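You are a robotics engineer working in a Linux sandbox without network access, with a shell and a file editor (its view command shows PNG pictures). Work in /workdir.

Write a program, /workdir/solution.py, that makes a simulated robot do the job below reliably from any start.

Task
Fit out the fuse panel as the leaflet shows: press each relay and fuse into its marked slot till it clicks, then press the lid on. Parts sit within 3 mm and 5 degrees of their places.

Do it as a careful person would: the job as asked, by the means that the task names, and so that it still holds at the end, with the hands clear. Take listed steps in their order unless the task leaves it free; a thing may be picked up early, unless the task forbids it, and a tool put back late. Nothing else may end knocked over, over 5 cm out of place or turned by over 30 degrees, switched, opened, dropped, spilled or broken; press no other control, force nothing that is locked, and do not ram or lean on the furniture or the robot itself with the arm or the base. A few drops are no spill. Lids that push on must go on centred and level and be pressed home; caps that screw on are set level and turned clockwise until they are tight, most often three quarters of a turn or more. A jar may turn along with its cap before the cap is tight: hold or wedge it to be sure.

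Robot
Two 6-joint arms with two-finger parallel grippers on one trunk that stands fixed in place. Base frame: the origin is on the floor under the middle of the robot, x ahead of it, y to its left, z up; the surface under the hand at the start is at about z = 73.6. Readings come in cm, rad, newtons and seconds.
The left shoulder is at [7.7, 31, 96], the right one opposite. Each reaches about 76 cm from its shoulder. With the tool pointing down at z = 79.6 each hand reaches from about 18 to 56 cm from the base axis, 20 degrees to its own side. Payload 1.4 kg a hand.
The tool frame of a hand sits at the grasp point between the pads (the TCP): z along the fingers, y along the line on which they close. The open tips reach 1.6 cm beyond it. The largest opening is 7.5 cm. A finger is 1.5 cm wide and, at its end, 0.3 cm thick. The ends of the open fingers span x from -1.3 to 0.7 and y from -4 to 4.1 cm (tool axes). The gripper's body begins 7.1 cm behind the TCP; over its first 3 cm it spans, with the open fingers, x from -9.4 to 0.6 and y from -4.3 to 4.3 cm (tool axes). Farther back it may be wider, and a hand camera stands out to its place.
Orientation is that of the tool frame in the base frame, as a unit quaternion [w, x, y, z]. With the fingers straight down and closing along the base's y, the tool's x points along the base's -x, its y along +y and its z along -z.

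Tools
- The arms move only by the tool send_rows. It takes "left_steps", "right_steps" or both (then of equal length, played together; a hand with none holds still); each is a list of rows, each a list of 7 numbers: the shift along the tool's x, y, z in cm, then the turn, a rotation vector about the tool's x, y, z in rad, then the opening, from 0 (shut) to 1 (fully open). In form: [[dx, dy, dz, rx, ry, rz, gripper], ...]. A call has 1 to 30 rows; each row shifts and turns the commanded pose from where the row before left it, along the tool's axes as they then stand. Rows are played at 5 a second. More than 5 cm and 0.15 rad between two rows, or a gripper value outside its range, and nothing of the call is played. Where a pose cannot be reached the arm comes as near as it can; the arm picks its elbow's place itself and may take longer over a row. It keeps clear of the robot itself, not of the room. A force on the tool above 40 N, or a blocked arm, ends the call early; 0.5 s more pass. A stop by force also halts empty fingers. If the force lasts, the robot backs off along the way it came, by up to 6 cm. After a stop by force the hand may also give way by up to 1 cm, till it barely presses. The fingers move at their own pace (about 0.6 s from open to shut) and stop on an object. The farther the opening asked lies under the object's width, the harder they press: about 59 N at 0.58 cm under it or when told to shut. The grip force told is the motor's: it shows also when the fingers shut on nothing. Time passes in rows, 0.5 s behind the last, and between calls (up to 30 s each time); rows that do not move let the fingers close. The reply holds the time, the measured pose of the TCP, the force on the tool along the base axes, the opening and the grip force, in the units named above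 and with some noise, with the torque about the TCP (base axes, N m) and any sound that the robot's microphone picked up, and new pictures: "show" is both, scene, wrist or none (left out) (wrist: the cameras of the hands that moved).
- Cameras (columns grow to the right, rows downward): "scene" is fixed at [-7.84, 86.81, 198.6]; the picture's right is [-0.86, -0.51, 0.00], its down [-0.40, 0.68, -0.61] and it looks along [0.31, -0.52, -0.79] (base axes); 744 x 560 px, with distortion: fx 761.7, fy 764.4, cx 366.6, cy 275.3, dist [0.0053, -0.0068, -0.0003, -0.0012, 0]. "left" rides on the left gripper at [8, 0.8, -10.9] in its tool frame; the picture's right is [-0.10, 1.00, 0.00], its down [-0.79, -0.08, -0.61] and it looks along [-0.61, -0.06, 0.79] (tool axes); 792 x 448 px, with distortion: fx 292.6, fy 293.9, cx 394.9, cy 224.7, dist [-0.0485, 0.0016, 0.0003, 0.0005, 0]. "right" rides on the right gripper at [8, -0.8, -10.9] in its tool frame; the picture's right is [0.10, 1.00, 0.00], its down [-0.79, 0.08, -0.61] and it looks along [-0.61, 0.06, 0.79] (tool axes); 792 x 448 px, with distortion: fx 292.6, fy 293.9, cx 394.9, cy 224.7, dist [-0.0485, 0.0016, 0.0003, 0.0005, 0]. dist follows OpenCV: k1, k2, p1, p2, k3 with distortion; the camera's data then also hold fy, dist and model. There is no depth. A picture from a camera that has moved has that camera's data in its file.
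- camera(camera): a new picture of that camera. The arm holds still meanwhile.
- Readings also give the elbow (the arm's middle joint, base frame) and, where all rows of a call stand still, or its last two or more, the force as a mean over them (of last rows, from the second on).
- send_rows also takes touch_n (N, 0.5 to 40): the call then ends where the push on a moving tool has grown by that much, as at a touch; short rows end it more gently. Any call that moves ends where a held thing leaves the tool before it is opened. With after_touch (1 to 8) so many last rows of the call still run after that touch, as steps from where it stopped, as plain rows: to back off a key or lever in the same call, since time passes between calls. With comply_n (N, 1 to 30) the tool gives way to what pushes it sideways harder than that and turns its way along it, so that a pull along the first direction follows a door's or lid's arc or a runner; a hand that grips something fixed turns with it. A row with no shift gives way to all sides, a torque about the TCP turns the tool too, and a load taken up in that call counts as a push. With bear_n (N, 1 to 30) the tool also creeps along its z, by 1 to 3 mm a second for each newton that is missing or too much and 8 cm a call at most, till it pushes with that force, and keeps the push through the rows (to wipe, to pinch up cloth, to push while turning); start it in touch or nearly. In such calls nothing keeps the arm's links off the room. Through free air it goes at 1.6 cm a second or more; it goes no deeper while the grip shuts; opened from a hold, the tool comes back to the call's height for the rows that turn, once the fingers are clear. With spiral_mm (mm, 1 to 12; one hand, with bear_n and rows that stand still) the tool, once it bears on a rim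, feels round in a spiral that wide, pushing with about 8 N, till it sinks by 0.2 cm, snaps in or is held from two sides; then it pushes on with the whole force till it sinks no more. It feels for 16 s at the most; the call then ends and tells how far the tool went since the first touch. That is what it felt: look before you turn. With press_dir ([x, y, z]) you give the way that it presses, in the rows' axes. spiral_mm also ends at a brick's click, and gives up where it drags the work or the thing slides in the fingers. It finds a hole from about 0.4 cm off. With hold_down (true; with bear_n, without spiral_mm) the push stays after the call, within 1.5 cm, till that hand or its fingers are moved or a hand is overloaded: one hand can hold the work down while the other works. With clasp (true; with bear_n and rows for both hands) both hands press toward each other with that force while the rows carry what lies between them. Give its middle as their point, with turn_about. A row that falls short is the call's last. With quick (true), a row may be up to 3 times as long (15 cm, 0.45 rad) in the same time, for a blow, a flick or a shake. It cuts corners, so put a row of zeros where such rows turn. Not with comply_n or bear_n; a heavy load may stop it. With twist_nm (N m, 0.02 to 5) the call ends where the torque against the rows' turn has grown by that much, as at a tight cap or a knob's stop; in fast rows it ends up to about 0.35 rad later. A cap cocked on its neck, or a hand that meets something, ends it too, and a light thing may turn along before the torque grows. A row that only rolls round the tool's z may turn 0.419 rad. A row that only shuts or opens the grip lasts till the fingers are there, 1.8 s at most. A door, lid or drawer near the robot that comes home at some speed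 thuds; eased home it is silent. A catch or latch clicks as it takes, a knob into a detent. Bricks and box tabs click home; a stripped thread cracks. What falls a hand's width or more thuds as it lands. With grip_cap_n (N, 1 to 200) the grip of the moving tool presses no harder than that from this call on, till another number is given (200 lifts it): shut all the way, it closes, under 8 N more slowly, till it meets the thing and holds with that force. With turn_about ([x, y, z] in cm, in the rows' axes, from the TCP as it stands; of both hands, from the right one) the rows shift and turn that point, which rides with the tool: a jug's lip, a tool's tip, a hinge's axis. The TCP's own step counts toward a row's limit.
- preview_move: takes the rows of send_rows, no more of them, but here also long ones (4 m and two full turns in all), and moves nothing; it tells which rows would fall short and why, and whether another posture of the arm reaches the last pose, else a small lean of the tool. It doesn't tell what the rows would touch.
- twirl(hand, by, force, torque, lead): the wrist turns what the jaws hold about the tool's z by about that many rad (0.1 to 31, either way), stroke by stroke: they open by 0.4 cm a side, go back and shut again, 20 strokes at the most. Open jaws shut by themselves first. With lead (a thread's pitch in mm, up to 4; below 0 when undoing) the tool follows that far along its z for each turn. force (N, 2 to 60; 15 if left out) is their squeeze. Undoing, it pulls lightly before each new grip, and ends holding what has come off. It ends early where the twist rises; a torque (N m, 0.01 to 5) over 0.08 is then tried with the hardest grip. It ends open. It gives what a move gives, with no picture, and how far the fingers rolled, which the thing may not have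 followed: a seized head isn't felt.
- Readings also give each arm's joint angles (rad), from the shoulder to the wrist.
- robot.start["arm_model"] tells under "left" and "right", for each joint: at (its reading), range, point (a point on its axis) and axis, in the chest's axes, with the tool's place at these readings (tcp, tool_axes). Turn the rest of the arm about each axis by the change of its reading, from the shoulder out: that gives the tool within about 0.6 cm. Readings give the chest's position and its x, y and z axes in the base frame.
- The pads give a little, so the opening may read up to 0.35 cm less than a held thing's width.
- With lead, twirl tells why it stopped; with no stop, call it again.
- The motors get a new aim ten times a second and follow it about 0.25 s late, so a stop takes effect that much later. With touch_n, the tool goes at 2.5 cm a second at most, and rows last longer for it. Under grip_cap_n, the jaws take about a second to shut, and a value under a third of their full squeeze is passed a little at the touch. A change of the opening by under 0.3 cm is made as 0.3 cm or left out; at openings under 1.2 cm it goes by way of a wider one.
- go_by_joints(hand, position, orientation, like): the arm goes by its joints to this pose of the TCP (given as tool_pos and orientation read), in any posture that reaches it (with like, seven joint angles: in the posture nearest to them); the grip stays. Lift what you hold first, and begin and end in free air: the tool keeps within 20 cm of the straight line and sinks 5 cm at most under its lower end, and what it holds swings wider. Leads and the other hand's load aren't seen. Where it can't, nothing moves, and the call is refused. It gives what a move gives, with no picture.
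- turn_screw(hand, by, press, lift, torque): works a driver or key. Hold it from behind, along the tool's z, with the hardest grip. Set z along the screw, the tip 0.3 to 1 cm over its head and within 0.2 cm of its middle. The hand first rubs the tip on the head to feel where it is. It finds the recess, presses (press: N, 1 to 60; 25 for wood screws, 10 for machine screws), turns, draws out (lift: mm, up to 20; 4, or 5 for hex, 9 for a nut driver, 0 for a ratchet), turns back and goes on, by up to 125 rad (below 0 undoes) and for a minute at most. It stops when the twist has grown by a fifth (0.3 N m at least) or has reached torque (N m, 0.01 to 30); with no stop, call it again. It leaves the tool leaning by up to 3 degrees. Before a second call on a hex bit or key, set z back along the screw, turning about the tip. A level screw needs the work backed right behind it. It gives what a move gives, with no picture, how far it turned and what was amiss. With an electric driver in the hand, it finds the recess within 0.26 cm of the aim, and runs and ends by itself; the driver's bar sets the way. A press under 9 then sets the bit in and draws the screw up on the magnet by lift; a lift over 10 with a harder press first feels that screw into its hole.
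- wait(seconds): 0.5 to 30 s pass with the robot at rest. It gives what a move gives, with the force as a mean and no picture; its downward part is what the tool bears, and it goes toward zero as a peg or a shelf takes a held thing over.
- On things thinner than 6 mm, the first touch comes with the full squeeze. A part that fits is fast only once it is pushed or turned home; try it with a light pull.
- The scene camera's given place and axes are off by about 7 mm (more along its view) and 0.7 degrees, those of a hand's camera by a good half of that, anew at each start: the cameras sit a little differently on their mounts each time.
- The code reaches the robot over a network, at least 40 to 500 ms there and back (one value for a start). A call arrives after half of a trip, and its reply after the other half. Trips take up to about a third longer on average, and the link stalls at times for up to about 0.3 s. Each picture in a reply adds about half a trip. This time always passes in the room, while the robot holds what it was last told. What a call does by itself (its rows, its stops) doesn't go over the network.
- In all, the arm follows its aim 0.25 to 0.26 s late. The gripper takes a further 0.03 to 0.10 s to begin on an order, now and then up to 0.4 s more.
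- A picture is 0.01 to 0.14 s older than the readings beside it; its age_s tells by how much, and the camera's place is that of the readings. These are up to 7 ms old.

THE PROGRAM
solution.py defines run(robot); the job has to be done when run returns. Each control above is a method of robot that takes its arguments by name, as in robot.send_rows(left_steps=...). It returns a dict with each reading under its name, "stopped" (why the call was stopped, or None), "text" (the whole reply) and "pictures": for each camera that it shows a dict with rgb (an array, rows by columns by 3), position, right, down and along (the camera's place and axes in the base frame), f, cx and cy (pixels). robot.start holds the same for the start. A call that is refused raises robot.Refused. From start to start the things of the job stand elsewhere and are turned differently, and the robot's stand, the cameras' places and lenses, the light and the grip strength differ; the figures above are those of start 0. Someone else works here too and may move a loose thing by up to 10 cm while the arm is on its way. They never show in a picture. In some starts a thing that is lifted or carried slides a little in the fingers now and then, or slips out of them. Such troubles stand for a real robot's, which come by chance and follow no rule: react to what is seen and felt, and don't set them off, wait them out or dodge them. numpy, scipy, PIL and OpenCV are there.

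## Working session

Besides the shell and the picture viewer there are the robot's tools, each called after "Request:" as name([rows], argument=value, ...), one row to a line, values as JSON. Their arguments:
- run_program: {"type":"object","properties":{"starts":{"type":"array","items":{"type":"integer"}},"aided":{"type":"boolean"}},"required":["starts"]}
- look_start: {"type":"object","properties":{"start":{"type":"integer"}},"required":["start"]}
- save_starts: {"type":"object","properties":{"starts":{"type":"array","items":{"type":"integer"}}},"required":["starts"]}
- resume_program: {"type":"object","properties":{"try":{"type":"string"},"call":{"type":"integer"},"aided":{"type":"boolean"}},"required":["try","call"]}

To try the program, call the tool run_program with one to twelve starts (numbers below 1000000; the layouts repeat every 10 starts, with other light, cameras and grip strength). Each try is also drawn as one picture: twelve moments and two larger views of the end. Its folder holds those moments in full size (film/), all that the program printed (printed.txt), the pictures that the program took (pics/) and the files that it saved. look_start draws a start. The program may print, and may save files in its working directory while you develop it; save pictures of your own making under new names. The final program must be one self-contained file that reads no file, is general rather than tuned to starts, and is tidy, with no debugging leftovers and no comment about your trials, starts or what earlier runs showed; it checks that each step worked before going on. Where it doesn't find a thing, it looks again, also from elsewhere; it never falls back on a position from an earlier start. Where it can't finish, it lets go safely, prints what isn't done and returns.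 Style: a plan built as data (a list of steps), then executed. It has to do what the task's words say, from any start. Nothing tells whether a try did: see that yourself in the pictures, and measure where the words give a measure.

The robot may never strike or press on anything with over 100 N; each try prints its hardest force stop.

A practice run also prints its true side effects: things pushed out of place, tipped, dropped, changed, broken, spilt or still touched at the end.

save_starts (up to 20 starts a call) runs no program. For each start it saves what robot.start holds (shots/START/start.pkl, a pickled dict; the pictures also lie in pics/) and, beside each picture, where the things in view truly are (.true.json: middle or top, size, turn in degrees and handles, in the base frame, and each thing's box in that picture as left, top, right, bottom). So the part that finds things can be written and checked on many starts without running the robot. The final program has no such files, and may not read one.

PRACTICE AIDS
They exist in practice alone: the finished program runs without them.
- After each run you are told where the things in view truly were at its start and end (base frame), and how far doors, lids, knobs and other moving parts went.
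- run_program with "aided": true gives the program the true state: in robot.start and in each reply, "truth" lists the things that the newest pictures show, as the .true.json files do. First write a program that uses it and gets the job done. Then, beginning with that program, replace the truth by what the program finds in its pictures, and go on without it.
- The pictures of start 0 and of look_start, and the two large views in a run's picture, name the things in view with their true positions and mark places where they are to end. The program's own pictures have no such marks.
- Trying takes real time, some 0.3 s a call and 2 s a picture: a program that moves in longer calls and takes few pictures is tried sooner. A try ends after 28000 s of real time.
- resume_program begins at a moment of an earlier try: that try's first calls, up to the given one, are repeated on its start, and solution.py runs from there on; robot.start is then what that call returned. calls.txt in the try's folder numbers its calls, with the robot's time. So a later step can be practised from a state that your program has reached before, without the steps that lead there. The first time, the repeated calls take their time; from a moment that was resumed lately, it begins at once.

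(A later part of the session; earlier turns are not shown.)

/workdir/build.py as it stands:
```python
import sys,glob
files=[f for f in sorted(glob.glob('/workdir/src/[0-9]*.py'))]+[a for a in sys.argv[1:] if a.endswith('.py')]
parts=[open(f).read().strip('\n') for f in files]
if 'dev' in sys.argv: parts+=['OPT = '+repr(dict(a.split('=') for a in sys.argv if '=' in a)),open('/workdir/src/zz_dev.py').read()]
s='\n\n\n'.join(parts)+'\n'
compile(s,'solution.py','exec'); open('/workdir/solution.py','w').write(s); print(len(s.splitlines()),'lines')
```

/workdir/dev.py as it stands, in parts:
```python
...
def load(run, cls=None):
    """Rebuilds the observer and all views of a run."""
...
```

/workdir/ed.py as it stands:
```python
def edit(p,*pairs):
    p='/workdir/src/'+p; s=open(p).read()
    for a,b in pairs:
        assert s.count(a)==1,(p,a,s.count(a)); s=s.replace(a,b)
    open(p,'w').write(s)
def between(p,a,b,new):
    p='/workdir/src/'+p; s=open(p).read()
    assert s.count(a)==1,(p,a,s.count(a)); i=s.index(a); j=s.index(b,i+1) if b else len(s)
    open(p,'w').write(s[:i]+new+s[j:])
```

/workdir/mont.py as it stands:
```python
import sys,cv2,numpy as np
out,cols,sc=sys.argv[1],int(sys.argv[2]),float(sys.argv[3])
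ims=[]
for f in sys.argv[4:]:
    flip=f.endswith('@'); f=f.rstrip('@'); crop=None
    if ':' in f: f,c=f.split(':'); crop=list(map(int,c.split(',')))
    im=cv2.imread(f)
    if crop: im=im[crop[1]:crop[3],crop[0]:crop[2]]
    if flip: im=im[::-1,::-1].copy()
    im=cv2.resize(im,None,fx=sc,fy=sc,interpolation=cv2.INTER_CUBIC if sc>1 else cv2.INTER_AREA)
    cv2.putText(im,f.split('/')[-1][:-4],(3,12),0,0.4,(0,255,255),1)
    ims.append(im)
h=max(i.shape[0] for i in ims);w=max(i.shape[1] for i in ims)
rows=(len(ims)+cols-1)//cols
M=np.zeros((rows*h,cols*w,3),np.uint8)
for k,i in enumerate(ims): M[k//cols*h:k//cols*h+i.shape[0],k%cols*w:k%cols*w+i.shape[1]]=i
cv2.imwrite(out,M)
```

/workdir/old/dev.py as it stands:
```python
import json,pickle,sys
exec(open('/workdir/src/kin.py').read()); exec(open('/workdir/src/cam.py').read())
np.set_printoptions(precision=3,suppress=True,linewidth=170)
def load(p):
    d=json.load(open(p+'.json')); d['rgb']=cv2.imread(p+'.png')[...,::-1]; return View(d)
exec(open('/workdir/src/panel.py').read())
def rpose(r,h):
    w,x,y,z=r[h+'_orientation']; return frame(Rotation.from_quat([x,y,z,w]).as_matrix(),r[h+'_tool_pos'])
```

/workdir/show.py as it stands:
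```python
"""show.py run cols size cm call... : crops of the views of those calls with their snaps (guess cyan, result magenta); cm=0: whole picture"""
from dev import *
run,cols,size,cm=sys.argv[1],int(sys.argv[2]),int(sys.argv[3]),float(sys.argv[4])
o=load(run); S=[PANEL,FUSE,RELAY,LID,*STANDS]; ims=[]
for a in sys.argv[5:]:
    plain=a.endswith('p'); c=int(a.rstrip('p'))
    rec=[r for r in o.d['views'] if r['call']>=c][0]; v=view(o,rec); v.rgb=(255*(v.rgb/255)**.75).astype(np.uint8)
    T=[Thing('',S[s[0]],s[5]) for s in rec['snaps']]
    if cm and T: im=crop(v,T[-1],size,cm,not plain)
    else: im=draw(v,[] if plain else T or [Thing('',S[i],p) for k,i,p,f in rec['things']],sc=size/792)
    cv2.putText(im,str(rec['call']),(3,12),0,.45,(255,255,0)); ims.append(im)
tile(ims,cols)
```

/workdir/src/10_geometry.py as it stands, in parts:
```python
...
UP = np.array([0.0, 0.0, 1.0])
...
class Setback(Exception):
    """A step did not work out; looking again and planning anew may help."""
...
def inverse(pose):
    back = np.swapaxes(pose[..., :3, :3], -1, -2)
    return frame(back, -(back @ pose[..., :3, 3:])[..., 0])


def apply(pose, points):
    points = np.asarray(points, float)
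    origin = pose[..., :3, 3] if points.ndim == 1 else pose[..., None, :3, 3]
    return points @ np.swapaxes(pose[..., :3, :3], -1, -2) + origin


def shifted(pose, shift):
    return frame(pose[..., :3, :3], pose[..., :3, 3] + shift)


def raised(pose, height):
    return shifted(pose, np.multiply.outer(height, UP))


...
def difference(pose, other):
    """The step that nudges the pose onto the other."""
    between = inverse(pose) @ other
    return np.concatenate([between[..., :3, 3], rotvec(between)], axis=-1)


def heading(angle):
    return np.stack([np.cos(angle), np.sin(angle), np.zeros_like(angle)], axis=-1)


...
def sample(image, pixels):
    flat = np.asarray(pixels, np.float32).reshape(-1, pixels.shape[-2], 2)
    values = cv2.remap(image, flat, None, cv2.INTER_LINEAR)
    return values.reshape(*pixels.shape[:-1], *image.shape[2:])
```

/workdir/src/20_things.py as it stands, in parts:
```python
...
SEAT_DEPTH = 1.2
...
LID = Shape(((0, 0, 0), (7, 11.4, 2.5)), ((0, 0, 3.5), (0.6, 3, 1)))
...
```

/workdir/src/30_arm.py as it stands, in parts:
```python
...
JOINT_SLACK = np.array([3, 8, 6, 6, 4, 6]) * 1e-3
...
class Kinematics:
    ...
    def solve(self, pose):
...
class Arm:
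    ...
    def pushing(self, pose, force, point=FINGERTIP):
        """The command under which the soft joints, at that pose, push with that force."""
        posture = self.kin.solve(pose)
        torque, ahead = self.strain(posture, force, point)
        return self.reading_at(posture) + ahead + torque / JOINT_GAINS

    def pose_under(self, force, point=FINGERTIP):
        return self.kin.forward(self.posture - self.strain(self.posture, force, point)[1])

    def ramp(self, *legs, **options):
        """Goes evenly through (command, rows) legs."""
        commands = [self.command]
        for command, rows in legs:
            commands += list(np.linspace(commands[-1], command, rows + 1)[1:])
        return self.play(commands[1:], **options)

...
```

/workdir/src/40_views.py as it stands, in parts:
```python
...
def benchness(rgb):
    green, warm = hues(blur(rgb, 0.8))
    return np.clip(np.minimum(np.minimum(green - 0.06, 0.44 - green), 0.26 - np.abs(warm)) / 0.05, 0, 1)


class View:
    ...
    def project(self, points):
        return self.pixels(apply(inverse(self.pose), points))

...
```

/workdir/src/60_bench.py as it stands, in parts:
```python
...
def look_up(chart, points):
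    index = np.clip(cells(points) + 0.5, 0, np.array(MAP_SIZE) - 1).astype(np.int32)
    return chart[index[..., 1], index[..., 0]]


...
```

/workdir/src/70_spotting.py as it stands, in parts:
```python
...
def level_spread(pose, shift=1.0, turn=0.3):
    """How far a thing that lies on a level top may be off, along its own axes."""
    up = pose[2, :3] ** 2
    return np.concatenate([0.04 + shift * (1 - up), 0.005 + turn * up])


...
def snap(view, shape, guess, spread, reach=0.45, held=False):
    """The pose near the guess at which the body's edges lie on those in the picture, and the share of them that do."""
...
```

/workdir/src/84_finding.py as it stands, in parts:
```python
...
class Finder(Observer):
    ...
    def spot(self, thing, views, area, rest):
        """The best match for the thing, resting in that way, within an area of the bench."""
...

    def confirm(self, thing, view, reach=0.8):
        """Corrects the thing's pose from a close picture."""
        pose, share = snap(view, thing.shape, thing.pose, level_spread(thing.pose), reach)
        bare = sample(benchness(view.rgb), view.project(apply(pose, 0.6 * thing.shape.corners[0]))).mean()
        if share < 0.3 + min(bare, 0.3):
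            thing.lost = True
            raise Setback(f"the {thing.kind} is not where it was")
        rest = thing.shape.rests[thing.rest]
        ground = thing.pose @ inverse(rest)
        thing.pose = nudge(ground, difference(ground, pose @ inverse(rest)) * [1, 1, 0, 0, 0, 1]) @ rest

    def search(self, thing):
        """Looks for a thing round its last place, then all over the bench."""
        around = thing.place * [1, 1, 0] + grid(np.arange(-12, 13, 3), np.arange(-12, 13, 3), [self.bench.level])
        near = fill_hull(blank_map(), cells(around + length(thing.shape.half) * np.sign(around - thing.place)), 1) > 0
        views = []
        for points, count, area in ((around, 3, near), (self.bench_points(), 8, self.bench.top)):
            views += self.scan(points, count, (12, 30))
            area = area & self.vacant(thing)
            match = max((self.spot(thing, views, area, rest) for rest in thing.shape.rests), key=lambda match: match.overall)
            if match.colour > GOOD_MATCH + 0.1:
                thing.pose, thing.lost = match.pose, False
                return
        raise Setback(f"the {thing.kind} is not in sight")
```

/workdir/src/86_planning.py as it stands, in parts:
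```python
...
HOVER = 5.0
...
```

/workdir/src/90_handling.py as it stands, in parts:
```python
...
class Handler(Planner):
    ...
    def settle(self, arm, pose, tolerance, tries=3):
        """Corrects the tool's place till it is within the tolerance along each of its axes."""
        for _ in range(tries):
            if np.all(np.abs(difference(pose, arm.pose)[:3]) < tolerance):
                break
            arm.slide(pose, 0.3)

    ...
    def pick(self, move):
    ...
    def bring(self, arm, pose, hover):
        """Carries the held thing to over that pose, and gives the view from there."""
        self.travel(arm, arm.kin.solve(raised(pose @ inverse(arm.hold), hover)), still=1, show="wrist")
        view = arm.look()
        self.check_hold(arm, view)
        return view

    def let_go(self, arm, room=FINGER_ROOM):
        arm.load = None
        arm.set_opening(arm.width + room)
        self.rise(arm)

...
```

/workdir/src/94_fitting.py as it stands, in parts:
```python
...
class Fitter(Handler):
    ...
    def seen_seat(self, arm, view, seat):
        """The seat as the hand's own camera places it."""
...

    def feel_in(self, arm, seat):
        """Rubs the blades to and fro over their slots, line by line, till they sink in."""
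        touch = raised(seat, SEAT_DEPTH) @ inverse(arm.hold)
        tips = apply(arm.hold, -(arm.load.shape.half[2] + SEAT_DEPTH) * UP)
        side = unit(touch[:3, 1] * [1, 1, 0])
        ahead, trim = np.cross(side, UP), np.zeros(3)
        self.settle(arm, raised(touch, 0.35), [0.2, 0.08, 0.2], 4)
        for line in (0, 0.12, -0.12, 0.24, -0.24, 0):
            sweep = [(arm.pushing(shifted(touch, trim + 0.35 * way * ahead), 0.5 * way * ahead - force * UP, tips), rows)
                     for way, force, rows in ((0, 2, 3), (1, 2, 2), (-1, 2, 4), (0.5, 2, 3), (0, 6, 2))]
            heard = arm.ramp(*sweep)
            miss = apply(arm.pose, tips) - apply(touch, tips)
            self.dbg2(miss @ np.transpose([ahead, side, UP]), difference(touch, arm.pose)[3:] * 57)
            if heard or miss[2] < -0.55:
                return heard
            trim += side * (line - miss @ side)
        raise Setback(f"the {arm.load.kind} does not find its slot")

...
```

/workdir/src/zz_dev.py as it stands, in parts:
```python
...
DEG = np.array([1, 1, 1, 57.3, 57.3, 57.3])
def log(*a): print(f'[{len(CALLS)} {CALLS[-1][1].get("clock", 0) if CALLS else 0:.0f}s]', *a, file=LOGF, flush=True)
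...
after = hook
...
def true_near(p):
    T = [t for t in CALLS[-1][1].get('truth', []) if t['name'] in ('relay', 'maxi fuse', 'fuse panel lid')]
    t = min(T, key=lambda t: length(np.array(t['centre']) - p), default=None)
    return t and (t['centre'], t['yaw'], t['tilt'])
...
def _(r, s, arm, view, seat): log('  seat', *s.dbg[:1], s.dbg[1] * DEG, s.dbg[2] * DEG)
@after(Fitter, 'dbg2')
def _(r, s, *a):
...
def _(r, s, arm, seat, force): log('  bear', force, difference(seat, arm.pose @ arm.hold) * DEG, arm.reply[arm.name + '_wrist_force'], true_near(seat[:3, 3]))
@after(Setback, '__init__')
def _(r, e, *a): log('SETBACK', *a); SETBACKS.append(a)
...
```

Request:
run_program(starts=[0,2,3,5,7], aided=true)

```text
start 0: the program ran to its end; ended at 805 s after 319 calls; force stops 0; side effects: none; picture: runs/015_start0/film.png
truly, at the start (base frame, cm): relay middle [37.2, -12.6, 75.0], turned 27.0 degrees; relay middle [54.8, -14.0, 75.0], turned 147.0 degrees; relay middle [32.6, 5.9, 75.0], turned 5.0 degrees; relay middle [34.0, -34.1, 75.0], turned 79.0 degrees; relay middle [25.9, -12.4, 75.0], turned 34.0 degrees; maxi fuse middle [33.1, 38.6, 74.0], turned -39.0 degrees; maxi fuse middle [62.8, 4.3, 74.0], turned 76.0 degrees; maxi fuse middle [35.8, 46.2, 74.0], turned 20.0 degrees; maxi fuse middle [55.1, 33.9, 74.0], turned 12.0 degrees; maxi fuse middle [30.8, 32.9, 74.0], turned 89.0 degrees; maxi fuse middle [62.3, 28.4, 74.0], turned 125.0 degrees; maxi fuse middle [64.8, 20.3, 74.0], turned -127.0 degrees; maxi fuse middle [33.1, 16.4, 74.0], turned 99.0 degrees; maxi fuse middle [56.4, 48.1, 74.0], turned 10.0 degrees; maxi fuse middle [37.9, 53.0, 74.0], turned 59.0 degrees; fuse panel lid middle [71.6, -31.2, 77.1],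 turned 52.0 degrees
truly, at the end (base frame, cm): relay middle [37.2, -12.6, 75.0], turned 27.0 degrees; relay middle [54.8, -14.0, 75.0], turned 147.0 degrees; relay middle [32.6, 5.9, 75.0], turned 5.0 degrees; relay middle [38.3, -1.7, 75.5], turned -169.0 degrees; relay middle [25.9, -12.4, 75.0], turned 34.0 degrees; maxi fuse middle [33.1, 38.6, 74.0], turned -39.0 degrees; maxi fuse middle [62.8, 4.3, 74.0], turned 76.0 degrees; maxi fuse middle [35.8, 46.2, 74.0], turned 20.0 degrees; maxi fuse middle [55.1, 33.9, 74.0], turned 12.0 degrees; maxi fuse middle [30.8, 32.9, 74.0], turned 89.0 degrees; maxi fuse middle [62.3, 28.4, 74.0], turned 125.0 degrees; maxi fuse middle [64.8, 20.3, 74.0], turned -127.0 degrees; maxi fuse middle [29.7, 24.2, 74.0], turned -14.0 degrees; maxi fuse middle [56.4, 48.1, 74.0], turned 10.0 degrees; maxi fuse middle [37.9, 53.0, 74.0], turned 59.0 degrees; fuse panel lid middle [71.6, -31.2, 77.1], turned 52.0 degrees

start 2: the program ran to its end; ended at 858 s after 326 calls; force stops 0; side effects: none; picture: runs/015_start2/film.png
truly, at the start (base frame, cm): relay middle [30.0, -20.1, 75.7], turned -12.0 degrees; relay middle [48.4, -12.9, 76.0], turned -88.0 degrees; relay middle [31.3, -29.7, 75.7], turned -85.0 degrees; relay middle [35.6, 3.1, 75.7], turned 49.0 degrees; relay middle [32.3, -3.8, 75.7], turned -63.0 degrees; maxi fuse middle [67.2, -4.5, 74.7], turned -4.0 degrees; maxi fuse middle [54.7, 19.0, 74.7], turned 167.0 degrees; maxi fuse middle [70.7, 31.8, 74.7], turned -97.0 degrees; maxi fuse middle [61.1, 27.0, 74.7], turned 154.0 degrees; maxi fuse middle [37.7, 11.1, 74.7], turned 102.0 degrees; maxi fuse middle [26.7, 9.8, 74.7], turned 3.0 degrees; maxi fuse middle [63.4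, 13.6, 74.7], turned -16.0 degrees; maxi fuse middle [41.0, 19.0, 74.7], turned 96.0 degrees; maxi fuse middle [61.0, 21.6, 74.7], turned 175.0 degrees; maxi fuse middle [26.9, 43.6, 74.7], turned -27.0 degrees; fuse panel lid middle [64.0, -30.3, 77.8], turned 96.0 degrees
truly, at the end (base frame, cm): relay middle [30.0, -20.1, 75.7], turned -12.0 degrees; relay middle [48.4, -12.9, 76.0], turned -88.0 degrees; relay middle [31.3, -29.7, 75.7], turned -85.0 degrees; relay middle [55.7, -2.2, 79.3], turned -88.0 degrees; relay middle [32.3, -3.8, 75.7], turned -63.0 degrees; maxi fuse middle [67.2, -4.5, 74.7], turned -4.0 degrees; maxi fuse middle [54.7, 19.0, 74.7], turned 167.0 degrees; maxi fuse middle [70.7, 31.8, 74.7], turned -97.0 degrees; maxi fuse middle [61.1, 27.0, 74.7], turned 154.0 degrees; maxi fuse middle [37.7, 11.1, 74.7], turned 102.0 degrees; maxi fuse middle [26.7, 9.8, 74.7], turned 3.0 degrees; maxi fuse middle [63.4, 13.6, 74.7], turned -16.0 degrees; maxi fuse middle [30.0, 20.7, 74.7], turned 163.0 degrees; maxi fuse middle [61.0, 21.6, 74.7], turned 175.0 degrees; fuse panel lid middle [64.0, -30.3, 77.8], turned 96.0 degrees; fuse stand middle [48.8, 31.9, 75.2], turned -88.0 degrees
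ions)
           ~~~~~~~~~^^^^^^^^^^^^^^^^^^^^^^^^^^^^^^^^^^^^^^^^^^^^^
  File "solution.py", line 1837, in new
    r = old(*a, **k)
  File "solution.py", line 364, in play
    raise Setback(f"the {self.name} arm stopped: {stopped or 'out of reach'}")
<run_path>.Setback: the right arm stopped: stopped in row 15 (right hand): the held thing left the tool; the commanded pose is now the measured one

start 3: the program ran to its end; ended at 492 s after 183 calls; force stops 0; side effects: none; picture: runs/015_start3/film.png
truly, at the start (base frame, cm): relay middle [60.9, -24.9, 75.0], turned -143.0 degrees; relay middle [21.8, -31.7, 75.0], turned -157.0 degrees; relay middle [20.8, -39.2, 75.0], turned -144.0 degrees; relay middle [28.1, -10.7, 75.0], turned -27.0 degrees; relay middle [50.3, -27.6, 75.1], turned -131.0 degrees; maxi fuse middle [36.5, 6.0, 74.0], turned 100.0 degrees; maxi fuse middle [61.0, 38.2, 74.0], turned 94.0 degrees; maxi fuse middle [36.6, 37.7, 74.0], turned -22.0 degrees; maxi fuse middle [69.6, 15.6, 74.0], turned -88.0 degrees; maxi fuse middle [57.4, 29.9, 74.0], turned 82.0 degrees; maxi fuse middle [27.2, 15.3, 74.0], turned -12.0 degrees; maxi fuse middle [62.5, 12.3, 74.0], turned -10.0 degrees; maxi fuse middle [43.2, 8.2, 74.0], turned -142.0 degrees; maxi fuse middle [64.9, -12.7, 74.0], turned 99.0 degrees; maxi fuse middle [65.3, 2.6, 74.0], turned -64.0 degrees; fuse panel lid middle [54.8, -43.8, 77.1], turned -96.0 degrees
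truly, at the end (base frame, cm): relay middle [60.9, -24.9, 75.0], turned -143.0 degrees; relay middle [21.8, -31.7, 75.0], turned -157.0 degrees; relay middle [20.8, -39.2, 75.0], turned -144.0 degrees; relay middle [31.1, -6.8, 75.0], turned 95.0 degrees; relay middle [50.3, -27.6, 75.1], turned -131.0 degrees; maxi fuse middle [36.5, 6.0, 74.0], turned 100.0 degrees; maxi fuse middle [61.0, 38.2, 74.0], turned 94.0 degrees; maxi fuse middle [36.6, 37.7, 74.0], turned -22.0 degrees; maxi fuse middle [69.6, 15.6, 74.0], turned -88.0 degrees; maxi fuse middle [57.4, 29.9, 74.0], turned 82.0 degrees; maxi fuse middle [27.2, 15.3, 74.0], turned -12.0 degrees; maxi fuse middle [62.5, 12.3, 74.0], turned -10.0 degrees; maxi fuse middle [43.2, 8.2, 74.0], turned -142.0 degrees; maxi fuse middle [64.9, -12.7, 74.0], turned 99.0 degrees; maxi fuse middle [65.3, 2.6, 74.0], turned -64.0 degrees; fuse panel lid middle [54.8, -43.8, 77.1], turned -96.0 degrees

start 5: the program ran to its end; ended at 807 s after 328 calls; force stops 0; side effects: none; picture: runs/015_start5/film.png
truly, at the start (base frame, cm): relay middle [48.6, -55.3, 74.7], turned -41.0 degrees; relay middle [35.5, -5.1, 74.7], turned 137.0 degrees; relay middle [26.5, -17.8, 74.7], turned -51.0 degrees; relay middle [62.3, -16.7, 74.7], turned 171.0 degrees; relay middle [42.5, -18.6, 74.9], turned -91.0 degrees; maxi fuse middle [37.9, 1.1, 73.7], turned -68.0 degrees; maxi fuse middle [34.9, -16.3, 73.7], turned 126.0 degrees; maxi fuse middle [36.9, 9.2, 73.7], turned -174.0 degrees; maxi fuse middle [61.6, 12.7, 73.7], turned 17.0 degrees; maxi fuse middle [57.0, 18.6, 73.7], turned 71.0 degrees; maxi fuse middle [31.6, 21.7, 73.7], turned 51.0 degrees; maxi fuse middle [50.7, 12.1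, 73.7], turned 61.0 degrees; maxi fuse middle [61.1, 4.8, 73.7], turned -5.0 degrees; maxi fuse middle [68.4, 27.7, 73.7], turned -104.0 degrees; maxi fuse middle [58.3, 28.0, 73.7], turned -44.0 degrees; fuse panel lid middle [53.8, -32.8, 76.8], turned -89.0 degrees
truly, at the end (base frame, cm): relay middle [48.6, -55.3, 74.7], turned -41.0 degrees; relay middle [35.5, -5.1, 74.7], turned 137.0 degrees; relay middle [26.5, -17.8, 74.7], turned -51.0 degrees; relay middle [62.3, -16.7, 74.7], turned 171.0 degrees; relay middle [54.4, -8.2, 78.2], turned -91.0 degrees; maxi fuse middle [37.9, 1.1, 73.7], turned -68.0 degrees; maxi fuse middle [34.9, -16.3, 73.7], turned 126.0 degrees; maxi fuse middle [36.9, 9.2, 73.7], turned -174.0 degrees; maxi fuse middle [61.6, 12.7, 73.7], turned 17.0 degrees; maxi fuse middle [57.0, 18.6, 73.7], turned 71.0 degrees; maxi fuse middle [31.6, 21.7, 73.7], turned 51.0 degrees; maxi fuse middle [27.1, 14.5, 73.7], turned -6.0 degrees; maxi fuse middle [61.1, 4.8, 73.7], turned -5.0 degrees; maxi fuse middle [68.4, 27.7, 73.7], turned -104.0 degrees; maxi fuse middle [58.3, 28.0, 73.7], turned -44.0 degrees; fuse panel lid middle [53.8, -32.8, 76.8], turned -89.0 degrees
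ions)
           ~~~~~~~~~^^^^^^^^^^^^^^^^^^^^^^^^^^^^^^^^^^^^^^^^^^^^^
  File "solution.py", line 1837, in new
    r = old(*a, **k)
  File "solution.py", line 364, in play
    raise Setback(f"the {self.name} arm stopped: {stopped or 'out of reach'}")
<run_path>.Setback: the right arm stopped: stopped in row 12 (right hand): the held thing left the tool; the commanded pose is now the measured one

start 7: the program ran to its end; ended at 802 s after 319 calls; force stops 0; side effects: none; picture: runs/015_start7/film.png
truly, at the start (base frame, cm): relay middle [38.4, -7.6, 75.1], turned 97.0 degrees; relay middle [33.5, -30.3, 75.1], turned 173.0 degrees; relay middle [31.8, -21.8, 75.1], turned 0.0 degrees; relay middle [47.0, -42.8, 75.1], turned -142.0 degrees; relay middle [38.3, 6.6, 75.1], turned -126.0 degrees; maxi fuse middle [37.8, 19.4, 74.1], turned 148.0 degrees; maxi fuse middle [37.7, 48.9, 74.1], turned -29.0 degrees; maxi fuse middle [58.9, 43.9, 74.1], turned 107.0 degrees; maxi fuse middle [25.5, 20.9, 74.1], turned 20.0 degrees; maxi fuse middle [39.0, 0.5, 74.1], turned 26.0 degrees; maxi fuse middle [54.3, 24.0, 74.1], turned 74.0 degrees; maxi fuse middle [35.4, 29.8, 74.1], turned 117.0 degrees; maxi fuse middle [54.0, 50.0, 74.1], turned 157.0 degrees; maxi fuse middle [62.7, 14.4, 74.1], turned 62.0 degrees; maxi fuse middle [26.8, 15.3, 74.1], turned 58.0 degrees; fuse panel lid middle [63.6, -29.2, 77.2], turned -67.0 degrees
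truly, at the end (base frame, cm): relay middle [38.4, -7.6, 75.1], turned 97.0 degrees; relay middle [33.5, -30.3, 75.1], turned 173.0 degrees; relay middle [31.8, -21.8, 75.1], turned 0.0 degrees; relay middle [47.0, -42.8, 75.1], turned -142.0 degrees; relay middle [36.1, 9.5, 75.1], turned 35.0 degrees; maxi fuse middle [37.8, 19.4, 74.1], turned 148.0 degrees; maxi fuse middle [37.7, 48.9, 74.1], turned -29.0 degrees; maxi fuse middle [58.9, 43.9, 74.1], turned 107.0 degrees; maxi fuse middle [25.5, 20.9, 74.1], turned 20.0 degrees; maxi fuse middle [39.0, 0.5, 74.1], turned 26.0 degrees; maxi fuse middle [54.3, 24.0, 74.1], turned 74.0 degrees; maxi fuse middle [29.0, 34.4, 74.1], turned 116.0 degrees; maxi fuse middle [54.0, 50.0, 74.1], turned 157.0 degrees; maxi fuse middle [62.7, 14.4, 74.1], turned 62.0 degrees; maxi fuse middle [26.8, 15.3, 74.1], turned 58.0 degrees; fuse panel lid middle [63.6, -29.2, 77.2], turned -67.0 degrees
```

```bash
cd /workdir && grep -E "MOVE|SETBACK|Error|END|!!" runs/015_start*/log.txt | cut -c15-190 | sed 's/.log.txt//' | head -80
```

```text
0:[39 139s] MOVE carry 30 A left 3.2 lean 0 0  [33.53 16.58 74.37] [30.   24.   74.37] rest 0
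0:[52 196s] MOVE fit 30 A left 1.2 lean -37 53  [29.77 24.11 74.37] [45.7  11.95 78.97] rest 0
0:[178 475s] SETBACK end
0:[184 488s] MOVE carry PUMP right 3.4 lean -37 53 X [ 34.04 -34.39  75.32] [38.   -2.   76.42] rest 0
0:[195 517s] MOVE fit PUMP left 1.3 lean 53 53  [37.95 -2.18 76.42] [55.39  4.13 79.22] rest 3
0:[313 793s] SETBACK end
0:[319 805s] END real 1006 cpu 46 MB 284
2:[43 186s] MOVE carry 30 A left 3.3 lean 25 25  [43.03 17.3  74.81] [32.   20.   74.81] rest 0
2:[45 193s] SETBACK the 30 A is not where it was
2:[53 223s] MOVE carry 30 A left 3.3 lean 12 12  [43.01 17.27 74.81] [32.   20.   74.81] rest 0
2:[66 253s] MOVE fit 30 A left 1.1 lean -37 53  [31.73 20.   74.81] [47.52  4.27 79.41] rest 0
2:[189 536s] SETBACK end
2:[195 549s] MOVE fit PUMP right 3.4 lean 47 -43 X [35.88  1.25 75.76] [56.15 -4.7  79.66] rest 0
2:[278 750s]   !! None ['heard: snap']
2:[323 852s] SETBACK end
2:[325 857s]   !! stopped in row 15 (right hand): the held thing left the tool; the commanded pose is now the measured one ['stopped in row 15 (right hand): the held th
2:[326 858s] SETBACK the right arm stopped: stopped in row 15 (right hand): the held thing left the tool; the commanded pose is now the measured one
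2:[326 858s] END real 1031 cpu 44 MB 286
3:[40 171s] SETBACK it cannot be reached
3:[40 171s] SETBACK it cannot be reached
3:[40 171s] SETBACK it cannot be reached
3:[40 171s] SETBACK it cannot be reached
3:[40 171s] SETBACK it cannot be reached
3:[40 171s] MOVE carry PUMP right 5.1 lean -12 -12 X [ 27.78 -11.1   75.35] [32.   -8.   75.35] rest 0
3:[51 196s] MOVE fit PUMP right 3.1 lean 47 -43 X [31.8  -8.17 75.35] [ 52.27 -17.55  79.25] rest 0
3:[177 477s] SETBACK end
3:[183 492s] END real 659 cpu 46 MB 288
5:[43 171s] MOVE carry 30 A left 3.9 lean 25 25  [52.08 11.01 73.78] [30.   32.   73.78] rest 0
5:[46 184s] SETBACK the 30 A is not where it was
5:[52 200s] MOVE carry 30 A left 3.8 lean 47 47  [52.11 11.16 73.78] [28.   14.   73.78] rest 0
5:[64 222s] MOVE fit 30 A left 1.3 lean -37 53  [27.81 14.08 73.78] [46.55  0.   78.38] rest 0
5:[182 482s] SETBACK end
5:[188 494s] MOVE carry PUMP right 5.6 lean 12 12 X [ 43.17 -19.89  74.73] [30.    4.   74.73] rest 0
5:[199 523s] MOVE fit PUMP right 3.0 lean 47 -43 X [29.92  3.98 74.73] [55.   -9.14 78.63] rest 0
5:[325 802s] SETBACK end
5:[327 807s]   !! stopped in row 12 (right hand): the held thing left the tool; the commanded pose is now the measured one ['stopped in row 12 (right hand): the held th
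5:[328 807s] SETBACK the right arm stopped: stopped in row 12 (right hand): the held thing left the tool; the commanded pose is now the measured one
5:[328 807s] END real 1026 cpu 48 MB 285
7:[39 136s] MOVE carry 30 A left 3.3 lean 12 12  [35.45 30.61 74.3 ] [30.  36.  74.3] rest 0
7:[40 167s] SETBACK the 30 A is not where it was
7:[45 182s] MOVE fit 30 A left 1.6 lean -25 65  [28.72 35.19 74.3 ] [46.31  8.56 78.9 ] rest 0
7:[160 439s] SETBACK end
7:[166 452s] MOVE carry PUMP left 5.0 lean 47 -43 X [38.68  7.74 75.25] [36.   10.   76.35] rest 0
7:[168 461s] SETBACK the PUMP is not where it was
7:[173 475s] MOVE carry PUMP left 3.4 lean 12 12  [38.6   7.7  75.25] [36.   10.   75.25] rest 1
7:[185 504s] MOVE fit PUMP left 1.3 lean -37 53  [35.54  9.76 75.25] [56.51  1.44 79.15] rest 1
7:[313 789s] SETBACK end
7:[319 802s] END real 996 cpu 47 MB 290
```

```bash
cd /workdir && cat > /tmp/a.py <<'E'
import re,numpy as np,glob
np.set_printoptions(precision=2,suppress=True,linewidth=250)
for f in sorted(glob.glob('runs/015_start*/log.txt')):
    R=[]
    for l in open(f):
        if 'TRIAL' in l:
            m=re.search(r'TRIAL (\w) (.*?) (-?\d+) (\[.*)',l); v=[float(x) for x in re.findall(r'-?\d+\.?\d*',m[4])]
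            R.append((m[1],m[2],int(m[3]),v))
    for k in range(0,len(R),20):
        V=np.array([r[3][:12] for r in R[k:k+20]]); print(f[9:16],R[k][1:3])
        print('  z ',' '.join(f'{z:3.0f}' for z in (V[:,10]-V[:,10].max())*10),V[:,10].max())
        print('  d ',' '.join(f'{z:3.0f}' for z in np.linalg.norm(V[:,8:10]-np.median(V[:,8:10],0),axis=1)*10))
        print('  m8',' '.join(f'{z:3.0f}' for z in V[:,7]*100))
        print('  m2',' '.join(f'{z:3.0f}' for z in V[:,4]*100),'xy',np.median(V[:,5:7],0),V[:,5:7].std(0),'tilt',V[:,11].max())
E
python3 /tmp/a.py; grep -B2 "not where" runs/015_start*/log.txt | grep snap | cut -c10-150
```

```text
start0/ ('30 A', 53)
  z    0  -3  -2  -3  -2  -3  -2  -2  -2  -3  -4  -3  -3  -3  -2  -2  -4  -3  -2  -2 79.2
  d    2   1   1   1   1   1   1   1   1   0   0   0   0   0   0   0   0   0   0   0
  m8  -6 -33 -24 -33 -23 -40 -25 -26 -20 -41 -49 -30 -43 -37 -30 -29 -45 -38 -31 -29
  m2 -11 -37 -19 -29 -20 -30 -22 -28 -24 -45 -40 -38 -35 -36 -25 -36 -54 -39 -37 -34 xy [0.16 0.21] [0.1  0.06] tilt 5.0
start0/ ('PUMP', 53)
  z   -2  -3  -2  -2  -1  -1  -2  -1   0  -2   0   0  -1   0   0   0  -1  -1   0   0 79.3
  d    1   0   0   0   0   0   0   0   0   1   0   0   0   0   0   0   0   0   0   0
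  m8 -32 -40 -40 -36 -30 -28 -30 -26 -18 -36 -18 -14 -26 -22 -32 -31 -34 -36 -27 -30
  m2 -28 -41 -40 -30 -23 -28 -27 -23 -17 -31 -22 -20 -22 -24 -24 -29 -32 -34 -28 -32 xy [ 0.02 -0.23] [0.03 0.04] tilt 1.0
start2/ ('30 A', 53)
  z   -1  -1  -1  -2  -2  -1  -2  -1   0  -2  -2  -1  -1  -1  -1  -2  -1  -1  -1  -1 79.6
  d    1   0   0   0   1   0   0   0   0   0   0   1   1   0   0   1   0   1   0   1
  m8 -35 -38 -31 -39 -38 -35 -42 -39 -28 -43 -40 -36 -36 -45 -38 -43 -40 -45 -47 -41
  m2 -43 -45 -43 -54 -53 -48 -42 -52 -38 -58 -55 -45 -54 -52 -53 -56 -54 -56 -54 -47 xy [ 0.31 -0.01] [0.08 0.05] tilt 8.0
start2/ ('PUMP', -43)
  z    0  -1  -2  -1  -2  -2  -3  -3  -4  -4  -5  -5  -5  -6  -6  -6  -6  -6  -6  -6 79.7
  d    0   0   0   0   0   0   0   0   0   0   0   1   0   1   0   0   1   0   1   1
  m8 -50 -60 -66 -66 -66 -70 -69 -72 -80 -89 -96 -93 -97 -100 -97 -101 -92 -107 -94 -95
  m2 -24 -44 -51 -49 -50 -55 -61 -64 -70 -76 -77 -79 -86 -88 -89 -90 -87 -88 -87 -86 xy [ 0.14 -0.2 ] [0.05 0.09] tilt 2.0
start3/ ('PUMP', -43)
  z    0  -2  -2  -2  -2  -3  -3  -3  -3  -3  -3  -3  -3  -3  -3  -3  -3  -3  -3  -3 79.1
  d    1   0   0   0   0   0   0   0   0   0   0   0   0   0   0   0   0   0   0   0
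  m8 -42 -61 -64 -70 -73 -74 -73 -71 -72 -72 -75 -67 -68 -71 -72 -73 -71 -76 -72 -72
  m2 -30 -54 -58 -57 -59 -63 -62 -60 -61 -63 -62 -61 -60 -64 -62 -61 -61 -60 -56 -65 xy [ 0.11 -0.15] [0.06 0.05] tilt 1.0
start5/ ('30 A', 53)
  z   -5  -5  -5  -5  -5  -5  -5  -5  -6  -5  -5  -5  -5  -5  -5  -5  -5  -5  -5   0 78.9
  d    1   0   1   1   1   0   0   1   1   0   1   0   0   1   0   0   0   1   0   3
  m8 -42 -35 -41 -38 -44 -41 -44 -40 -44 -37 -41 -43 -45 -46 -41 -41 -44 -44 -46   5
  m2 -33 -45 -40 -33 -41 -41 -38 -34 -46 -39 -34 -34 -39 -51 -37 -47 -50 -57 -41  -7 xy [-0.01  0.13] [0.08 0.04] tilt 4.0
start5/ ('PUMP', -43)
  z    0  -1  -1  -1  -1  -2  -2  -2  -2  -3  -2  -2  -2  -3  -3  -3  -4  -5  -5  -5 78.7
  d    0   0   0   0   0   0   0   0   0   0   0   0   0   0   0   0   0   0   0   0
  m8 -68 -81 -79 -84 -86 -91 -93 -89 -92 -98 -94 -96 -95 -100 -95 -105 -112 -115 -117 -121
  m2 -41 -70 -77 -78 -78 -85 -84 -83 -84 -89 -85 -86 -84 -91 -96 -97 -103 -111 -106 -112 xy [ 0.1  -0.11] [0.04 0.04] tilt 2.0
start7/ ('30 A', 65)
  z    0  -2  -2  -2   0  -2   0  -2   0   0  -1  -2  -1  -2   0  -2   0   0   0   0 79.3
  d    1   0   0   0   4   0   1   0   4   6   0   0   0   0   4   1   3   4   3   4
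  m8 -10 -22 -26 -30  -5 -25 -10 -28  -8  -3 -20 -33 -23 -29  -3 -31  -4  -4  -3  -5
  m2 -16 -28 -23 -31  -6 -27 -15 -25  -7  -4 -18 -19 -20 -26  -6 -26  -7  -7 -10  -7 xy [0.16 0.28] [0.14 0.17] tilt 1.0
start7/ ('PUMP', 53)
  z   -1  -1  -1  -1  -1  -1  -1  -1  -1  -1  -1  -1  -1  -1   0   0   0   0   0   0 79.7
  d    4   2   1   1   3   2   1   1   4   2   1   0   5   1   1   1   4   2   1   1
  m8  -1   6   3   0   1   1   2   1   4   1   2   8   9   2  19  20  24  22  18  29
  m2  -3  -2  -3  -2  -3   4  -0  -4  -2  -3  -3  -1  -3   4  17  22  17  22  15  19 xy [0.41 0.33] [0.11 0.19] tilt 3.0
start2/log.txt-[44 191s]     snap 44  [-0.    0.03 -0.07 -0.5   0.06  0.01] 0.50
start2/log.txt-[45 193s]     snap 45  [-0.01 -0.04 -0.12 -0.09  0.06  0.01] 0.49
start5/log.txt-[45 182s]     snap 45  [-0.   -0.16 -0.16  0.28  0.05  0.01] 0.58
start5/log.txt-[46 184s]     snap 46  [-0.01  0.05 -0.02 -1.19  0.06  0.01] 0.54
start7/log.txt-[40 167s]     snap 40  [-0.    0.12 -0.04 -1.35  0.    0.  ] 0.06
start7/log.txt-[167 459s]     snap 167  [-0.05  0.02  0.17 -0.06  1.09 -0.02] 0.81
start7/log.txt-[168 461s]     snap 168  [ 0.23  0.01  0.8   0.01 -9.8   0.  ] 0.19
```

```bash
cd /workdir && for s in 0 2 5; do grep TRIAL runs/015_start$s/log.txt | awk 'NR%20==1||NR%20==2' | cut -d' ' -f4-; done; grep TRIAL runs/015_start7/log.txt | head -12 | cut -d' ' -f4-; grep -A4 "PUMP is not where" runs/015_start7/log.txt | cut -c1-100; grep -h "^\[3[0-9] .* spot" runs/015_start2/log.txt | cut -c10-80 | tail -15
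python3 show.py 015_start2 4 300 8 44 44p 45 45p; cp v/m.png v/a.png; python3 show.py 015_start7 4 300 9 167 167p 168 168p; cp v/m.png v/b.png; python3 mont.py v/m.png 1 1 v/a.png v/b.png
```

```text
A 30 A 53 [ 0.04 -0.06] [ 0.1  -0.14 -0.11] [ 0.05 -0.   -0.06] [45.8, 11.9, 79.2] 1 
B 30 A 53 [-0.14 -0.12] [-0.01 -0.05 -0.37] [-0.05  0.12 -0.33] [45.9, 11.8, 78.9] 1 
A PUMP 53 [ 0.02 -0.04] [ 0.05 -0.04 -0.28] [ 0.06 -0.23 -0.32] [55.6, 3.8, 79.1] 1 
B PUMP 53 [ 0.03 -0.04] [-0.03 -0.11 -0.41] [ 0.06 -0.24 -0.4 ] [55.6, 3.9, 79.0] 1 
A 30 A 53 [-0.07 -0.05] [ 0.27  0.1  -0.43] [ 0.13  0.08 -0.35] [46.7, 6.3, 79.5] 0 
B 30 A 53 [ 0.09 -0.1 ] [ 0.3   0.02 -0.45] [ 0.24  0.12 -0.38] [46.6, 6.3, 79.5] 2 
A PUMP -43 [0.12 0.03] [-0.01  0.06 -0.24] [ 0.09 -0.01 -0.5 ] [55.8, -2.2, 79.7] 0 
B PUMP -43 [ 0.1 -0. ] [ 0.03 -0.02 -0.44] [ 0.12 -0.06 -0.6 ] [55.8, -2.2, 79.6] 1 
A 30 A 53 [0.09 0.07] [-0.02  0.01 -0.33] [-0.11  0.09 -0.42] [45.8, 0.7, 78.4] 0 
B 30 A 53 [ 0.   -0.05] [ 0.07  0.03 -0.45] [-0.02  0.15 -0.35] [45.7, 0.7, 78.4] 2 
A PUMP -43 [-0.02  0.07] [-0.02  0.04 -0.41] [ 0.16 -0.11 -0.68] [54.4, -8.3, 78.7] 1 
B PUMP -43 [-0.08 -0.04] [ 0.03 -0.02 -0.7 ] [ 0.14 -0.09 -0.81] [54.4, -8.3, 78.6] 2 
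A 30 A 65 [0.04 0.1 ] [ 0.21  0.05 -0.16] [ 0.08  0.13 -0.1 ] [46.2, 8.0, 79.3] 1 
B 30 A 65 [ 0.08 -0.07] [ 0.13  0.09 -0.28] [ 0.06  0.23 -0.22] [46.3, 7.9, 79.1] 1 
C 30 A 65 [-0.06  0.09] [ 0.15  0.1  -0.23] [ 0.16  0.33 -0.26] [46.3, 7.9, 79.1] 1 
D 30 A 65 [-0.15  0.08] [ 0.03  0.01 -0.31] [ 0.05  0.25 -0.3 ] [46.3, 7.9, 79.1] 0 
A 30 A 65 [ 0.09 -0.01] [ 0.33 -0.26 -0.06] [ 0.32 -0.06 -0.05] [46.0, 8.2, 79.3] 0 
B 30 A 65 [-0.06 -0.05] [ 0.14  0.12 -0.27] [ 0.1   0.29 -0.25] [46.3, 7.9, 79.1] 1 
C 30 A 65 [-0.07 -0.01] [ 0.22  0.08 -0.15] [ 0.17  0.24 -0.1 ] [46.2, 8.0, 79.3] 1 
D 30 A 65 [0.   0.01] [ 0.16  0.21 -0.25] [ 0.1   0.39 -0.28] [46.3, 7.9, 79.1] 1 
A 30 A 65 [0.15 0.07] [ 0.35 -0.26 -0.07] [ 0.38 -0.03 -0.08] [45.9, 8.1, 79.3] 1 
B 30 A 65 [0.04 0.12] [ 0.28  0.29 -0.04] [ 0.37  0.64 -0.03] [46.0, 7.4, 79.3] 1 
C 30 A 65 [-0.09 -0.08] [ 0.13  0.06 -0.18] [ 0.1   0.27 -0.2 ] [46.3, 7.9, 79.2] 1 
D 30 A 65 [ 0.03 -0.11] [ 0.16  0.25 -0.19] [ 0.16  0.45 -0.33] [46.3, 7.9, 79.1] 1 
[168 461s] SETBACK the PUMP is not where it was
[173 475s]   spot PUMP [0.89 2.29 0.49] [38.6   7.7  75.25] 0
[173 475s]   spot PUMP [0.89 2.29 0.48] [38.6   7.7  75.25] 1
[173 475s]   spot PUMP [0.89 1.84 0.  ] [38.67  7.71 75.15] 2
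[173 475s]   spot PUMP [0.77 1.07 0.  ] [38.4   7.87 76.35] 3
   spot 60 A [0.88 2.38 0.54] [39.3   9.67 74.81] 0
   spot 40 A [0.9  2.25 0.4 ] [56.19 17.07 74.81] 0
   spot 50 A [0.83 2.09 0.35] [62.53 19.43 74.81] 0
   spot 40 A [0.85 2.1  0.34] [63.21 24.82 74.81] 0
   spot 60 A [0.84 2.25 0.44] [67.33 -8.11 74.81] 0
   spot 20 A [0.92 2.26 0.51] [29.33 42.03 74.81] 0
   spot 30 A [0.71 2.17 0.55] [43.03 17.3  74.81] 0
   spot 30 A [0.71 1.98 0.33] [64.27 10.25 74.81] 0
   spot 50 A [0.73 1.8  0.06] [72.16 28.68 74.81] 0
   spot 20 A [0.9  2.45 0.56] [27.75  8.34 74.81] 0
   spot FAN [0.86 2.23 0.48] [ 28.92 -20.97  75.76] 0
   spot FAN [0.8  2.12 0.4 ] [ 47.99 -15.67  75.76] 0
   spot MAIN [0.72 1.99 0.34] [ 30.29 -30.28  75.76] 0
   spot PUMP [0.87 2.14 0.43] [35.88  1.25 75.76] 0
   spot PUMP [0.83 2.02 0.31] [32.33 -4.44 75.76] 0
```

View /workdir/v/m.png

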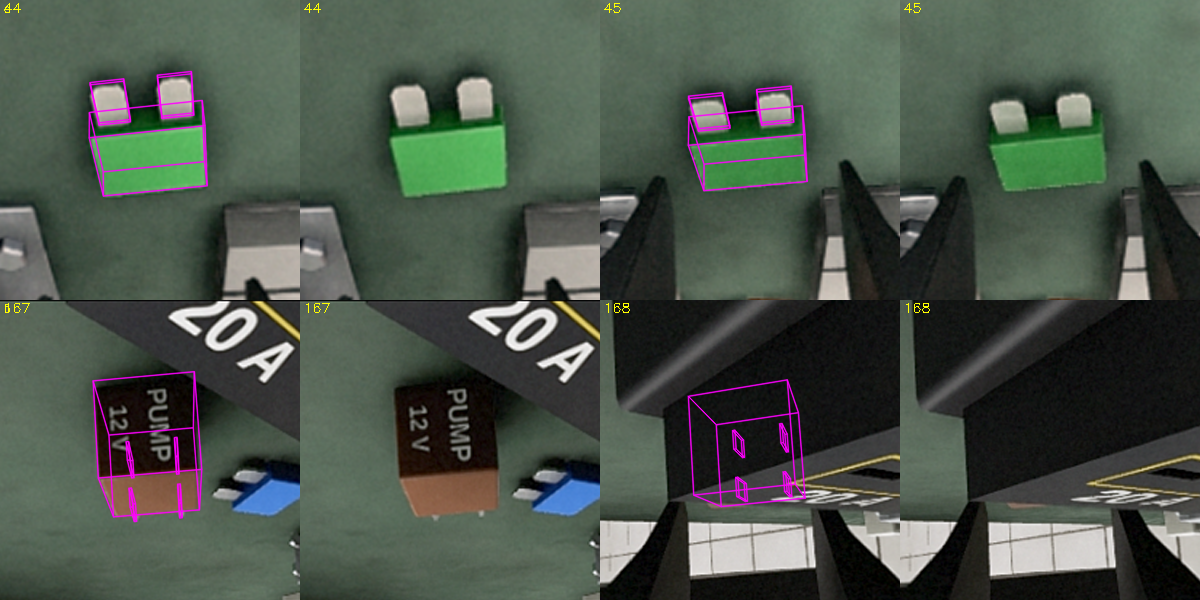

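```bash
cd /workdir
cat > /tmp/a.py <<'E'
from ed import *
between('94_fitting.py','    def feel_in(self',None,'''    def rub(self, arm, seat, shifts):
        """Slides the held thing about on the mouth of its seat. Gives its pose if it has sunk in, and what was heard."""
        point = apply(arm.hold, arm.load.shape.points[:, 2].min() * UP)
        mouth = raised(seat, SEAT_DEPTH) @ inverse(arm.hold)
        self.settle(arm, raised(mouth, 0.4), [0.2, 0.1, 0.2], 2)
        tools = shifted(mouth, shifts @ seat[:3, :2].T)
        postures = arm.kin.solve(tools)
        leads = JOINT_SLACK * np.clip(np.diff(postures, axis=0, prepend=postures[:1]) / 0.0015, -1, 1)
        resting = arm.pushing(mouth, -2.5 * UP, point)
        heard = arm.ramp((resting, 3), *((arm.pushing(tool, -2.5 * UP, point) + lead, 1) for tool, lead in zip(tools, leads)), (resting, 2))
        seat = shifted(seat, (apply(arm.pose_under(-2.5 * UP, point), point) - apply(mouth, point)) * [1, 1, 0])
        return seat, heard

    def bear_down(self, arm, seat, force):
        """Pushes the held thing toward the seat; gives how far it still is above it, and what was heard."""
        point = arm.hold[:3, 3]
        heard = arm.ramp((arm.pushing(raised(seat, 0.6 * (force > 6)) @ inverse(arm.hold), -force * UP, point), 3))
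        return apply(arm.pose_under(-force * UP, point), point)[2] - seat[2, 3], heard

    def press_home(self, arm, seat):
        """Feels for the way in, then pushes harder and harder till it clicks."""
        lid, beats = arm.load.shape is LID, np.arange(1, 25)
        zigzag = np.transpose([0.36 * np.sin(beats * np.pi / 12), 0.24 * np.sin(beats * np.pi / 3) * np.minimum(1, (25 - beats) / 6)])
        stir = np.sqrt(np.sin(np.pi * beats / 24.01))[:, None] * heading(1.05 * beats)[:, :2]
        for shifts in (0.5 * stir, 0.8 * stir, 1.1 * stir) if lid else (zigzag, 0.35 * stir, -1.5 * zigzag):
            place, heard = self.rub(arm, seat, shifts)
            for force in (8, 13, 18, 23, 27):
                if "snap" in heard:
                    break
                height, heard = self.bear_down(arm, place, force)
                if height > SEAT_DEPTH - (0.6 if lid else 0.15) or height < -0.9:
                    break
            self.bear_down(arm, place, 4)
            if "snap" in heard:
                return self.bear_down(arm, place, 0.5)
        raise Setback(f"the {arm.load.kind} does not click home")

    def fit(self, move):
        arm, thing, seat = move.arm, move.thing, move.goal
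        self.pick(move)
        view = self.bring(arm, seat, HOVER)
        self.press_home(arm, seat if thing.shape is LID else self.seen_seat(arm, view, seat))
        thing.pose, thing.fitted = seat, True
        self.let_go(arm, 0.6)
''')
between('84_finding.py','        pose, share = snap(view, thing.shape, thing.pose, level_spread(thing.pose), reach)','        if share < 0.3','''        if self.hidden(thing, view.pose[:3, 3]) > 0.3:
            return
        pose, share = snap(view, thing.shape, thing.pose, level_spread(thing.pose), reach)
        plain = benchness(view.rgb) * (view.rgb[..., 1] < 1.4 * view.brightness)
        bare = sample(plain, view.project(apply(pose, 0.6 * thing.shape.corners[0]))).mean()
''')
edit('84_finding.py',("    def confirm(self",'''    def hidden(self, thing, eye):
        """The share of the thing's body that other things hide from there."""
        rays = np.linspace(apply(thing.pose, 0.8 * thing.shape.corners[0]), eye, 60)
        heights = look_up(self.bench.heights([other for other in self.bench.things if other is not thing]), rays)
        return np.any(rays[..., 2] < self.bench.level + heights, axis=0).mean()

    def confirm(self'''),
("""            match = max((self.spot(thing, views, area, rest) for rest in thing.shape.rests), key=lambda match: match.overall)
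""","""            matches = [self.spot(thing, views, area, rest) for rest in thing.shape.rests]
            match = max(matches, key=lambda match: match.overall + 0.15 * (match is matches[thing.rest]))
"""))
between('zz_dev.py',"@after(Fitter, 'dbg2')","@after(Setback",'''@after(Fitter, 'rub')
def _(r, s, arm, seat, sh): log('  rub', difference(seat, r[0])[:2], true_near(seat[:3, 3]))
@after(Fitter, 'bear_down')
def _(r, s, arm, seat, force): log('  bear', force, f'{r[0]:.2f}', difference(seat, arm.pose @ arm.hold) * DEG, arm.reply[arm.name + '_wrist_force'], true_near(seat[:3, 3]))
''')
E
python3 - < /tmp/a.py; python3 build.py dev cache=1 setbacks=14 cap=1900
cat > brief.py <<'E'
"""brief.py run [starts]: one line per step"""
import sys,glob,re
for f in sorted(glob.glob(f'/workdir/runs/{sys.argv[1]}_start*/log.txt'),key=lambda f:int(f.split('start')[1].split('/')[0])):
    s=f.split('start')[1].split('/')[0]
    if sys.argv[2:] and s not in sys.argv[2:]: continue
    out=f'== {s}:'; last=None
    for l in open(f):
        m=re.match(r'\[(\d+) (\d+)s\] +(\S+) ?(.*)',l)
        if not m:
            if re.match(r'\w*(Error|Interrupt|Refused)',l): out+=' '+l.strip()[:100]
            continue
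        c,t,k,r=m.groups()
        if k=='STEP' and int(r.split()[0])>3: out+=f' |{r.split()[0]}'
        if k=='MOVE': out+=' '+r[0]+('L' if 'left' in r else 'R')
        if k=='rub': out+='~'
        if k=='!!' and 'heard' in r: out+=''.join('*' if x=='snap' else f'({x})' for x in re.findall(r'heard: ([a-z, ]+)',r))
        if k=='SETBACK':
            r=r.replace('the ','')[:60]; out+=f' [{c} {r}]' if r!=last or not out.endswith((']','+')) else '+'; last=r
        if k=='NOT': out+=' NOTDONE'
        if k=='END': out+=f' END {t}s {r}'
    print(out)
E
```

```text
1867 lines
```

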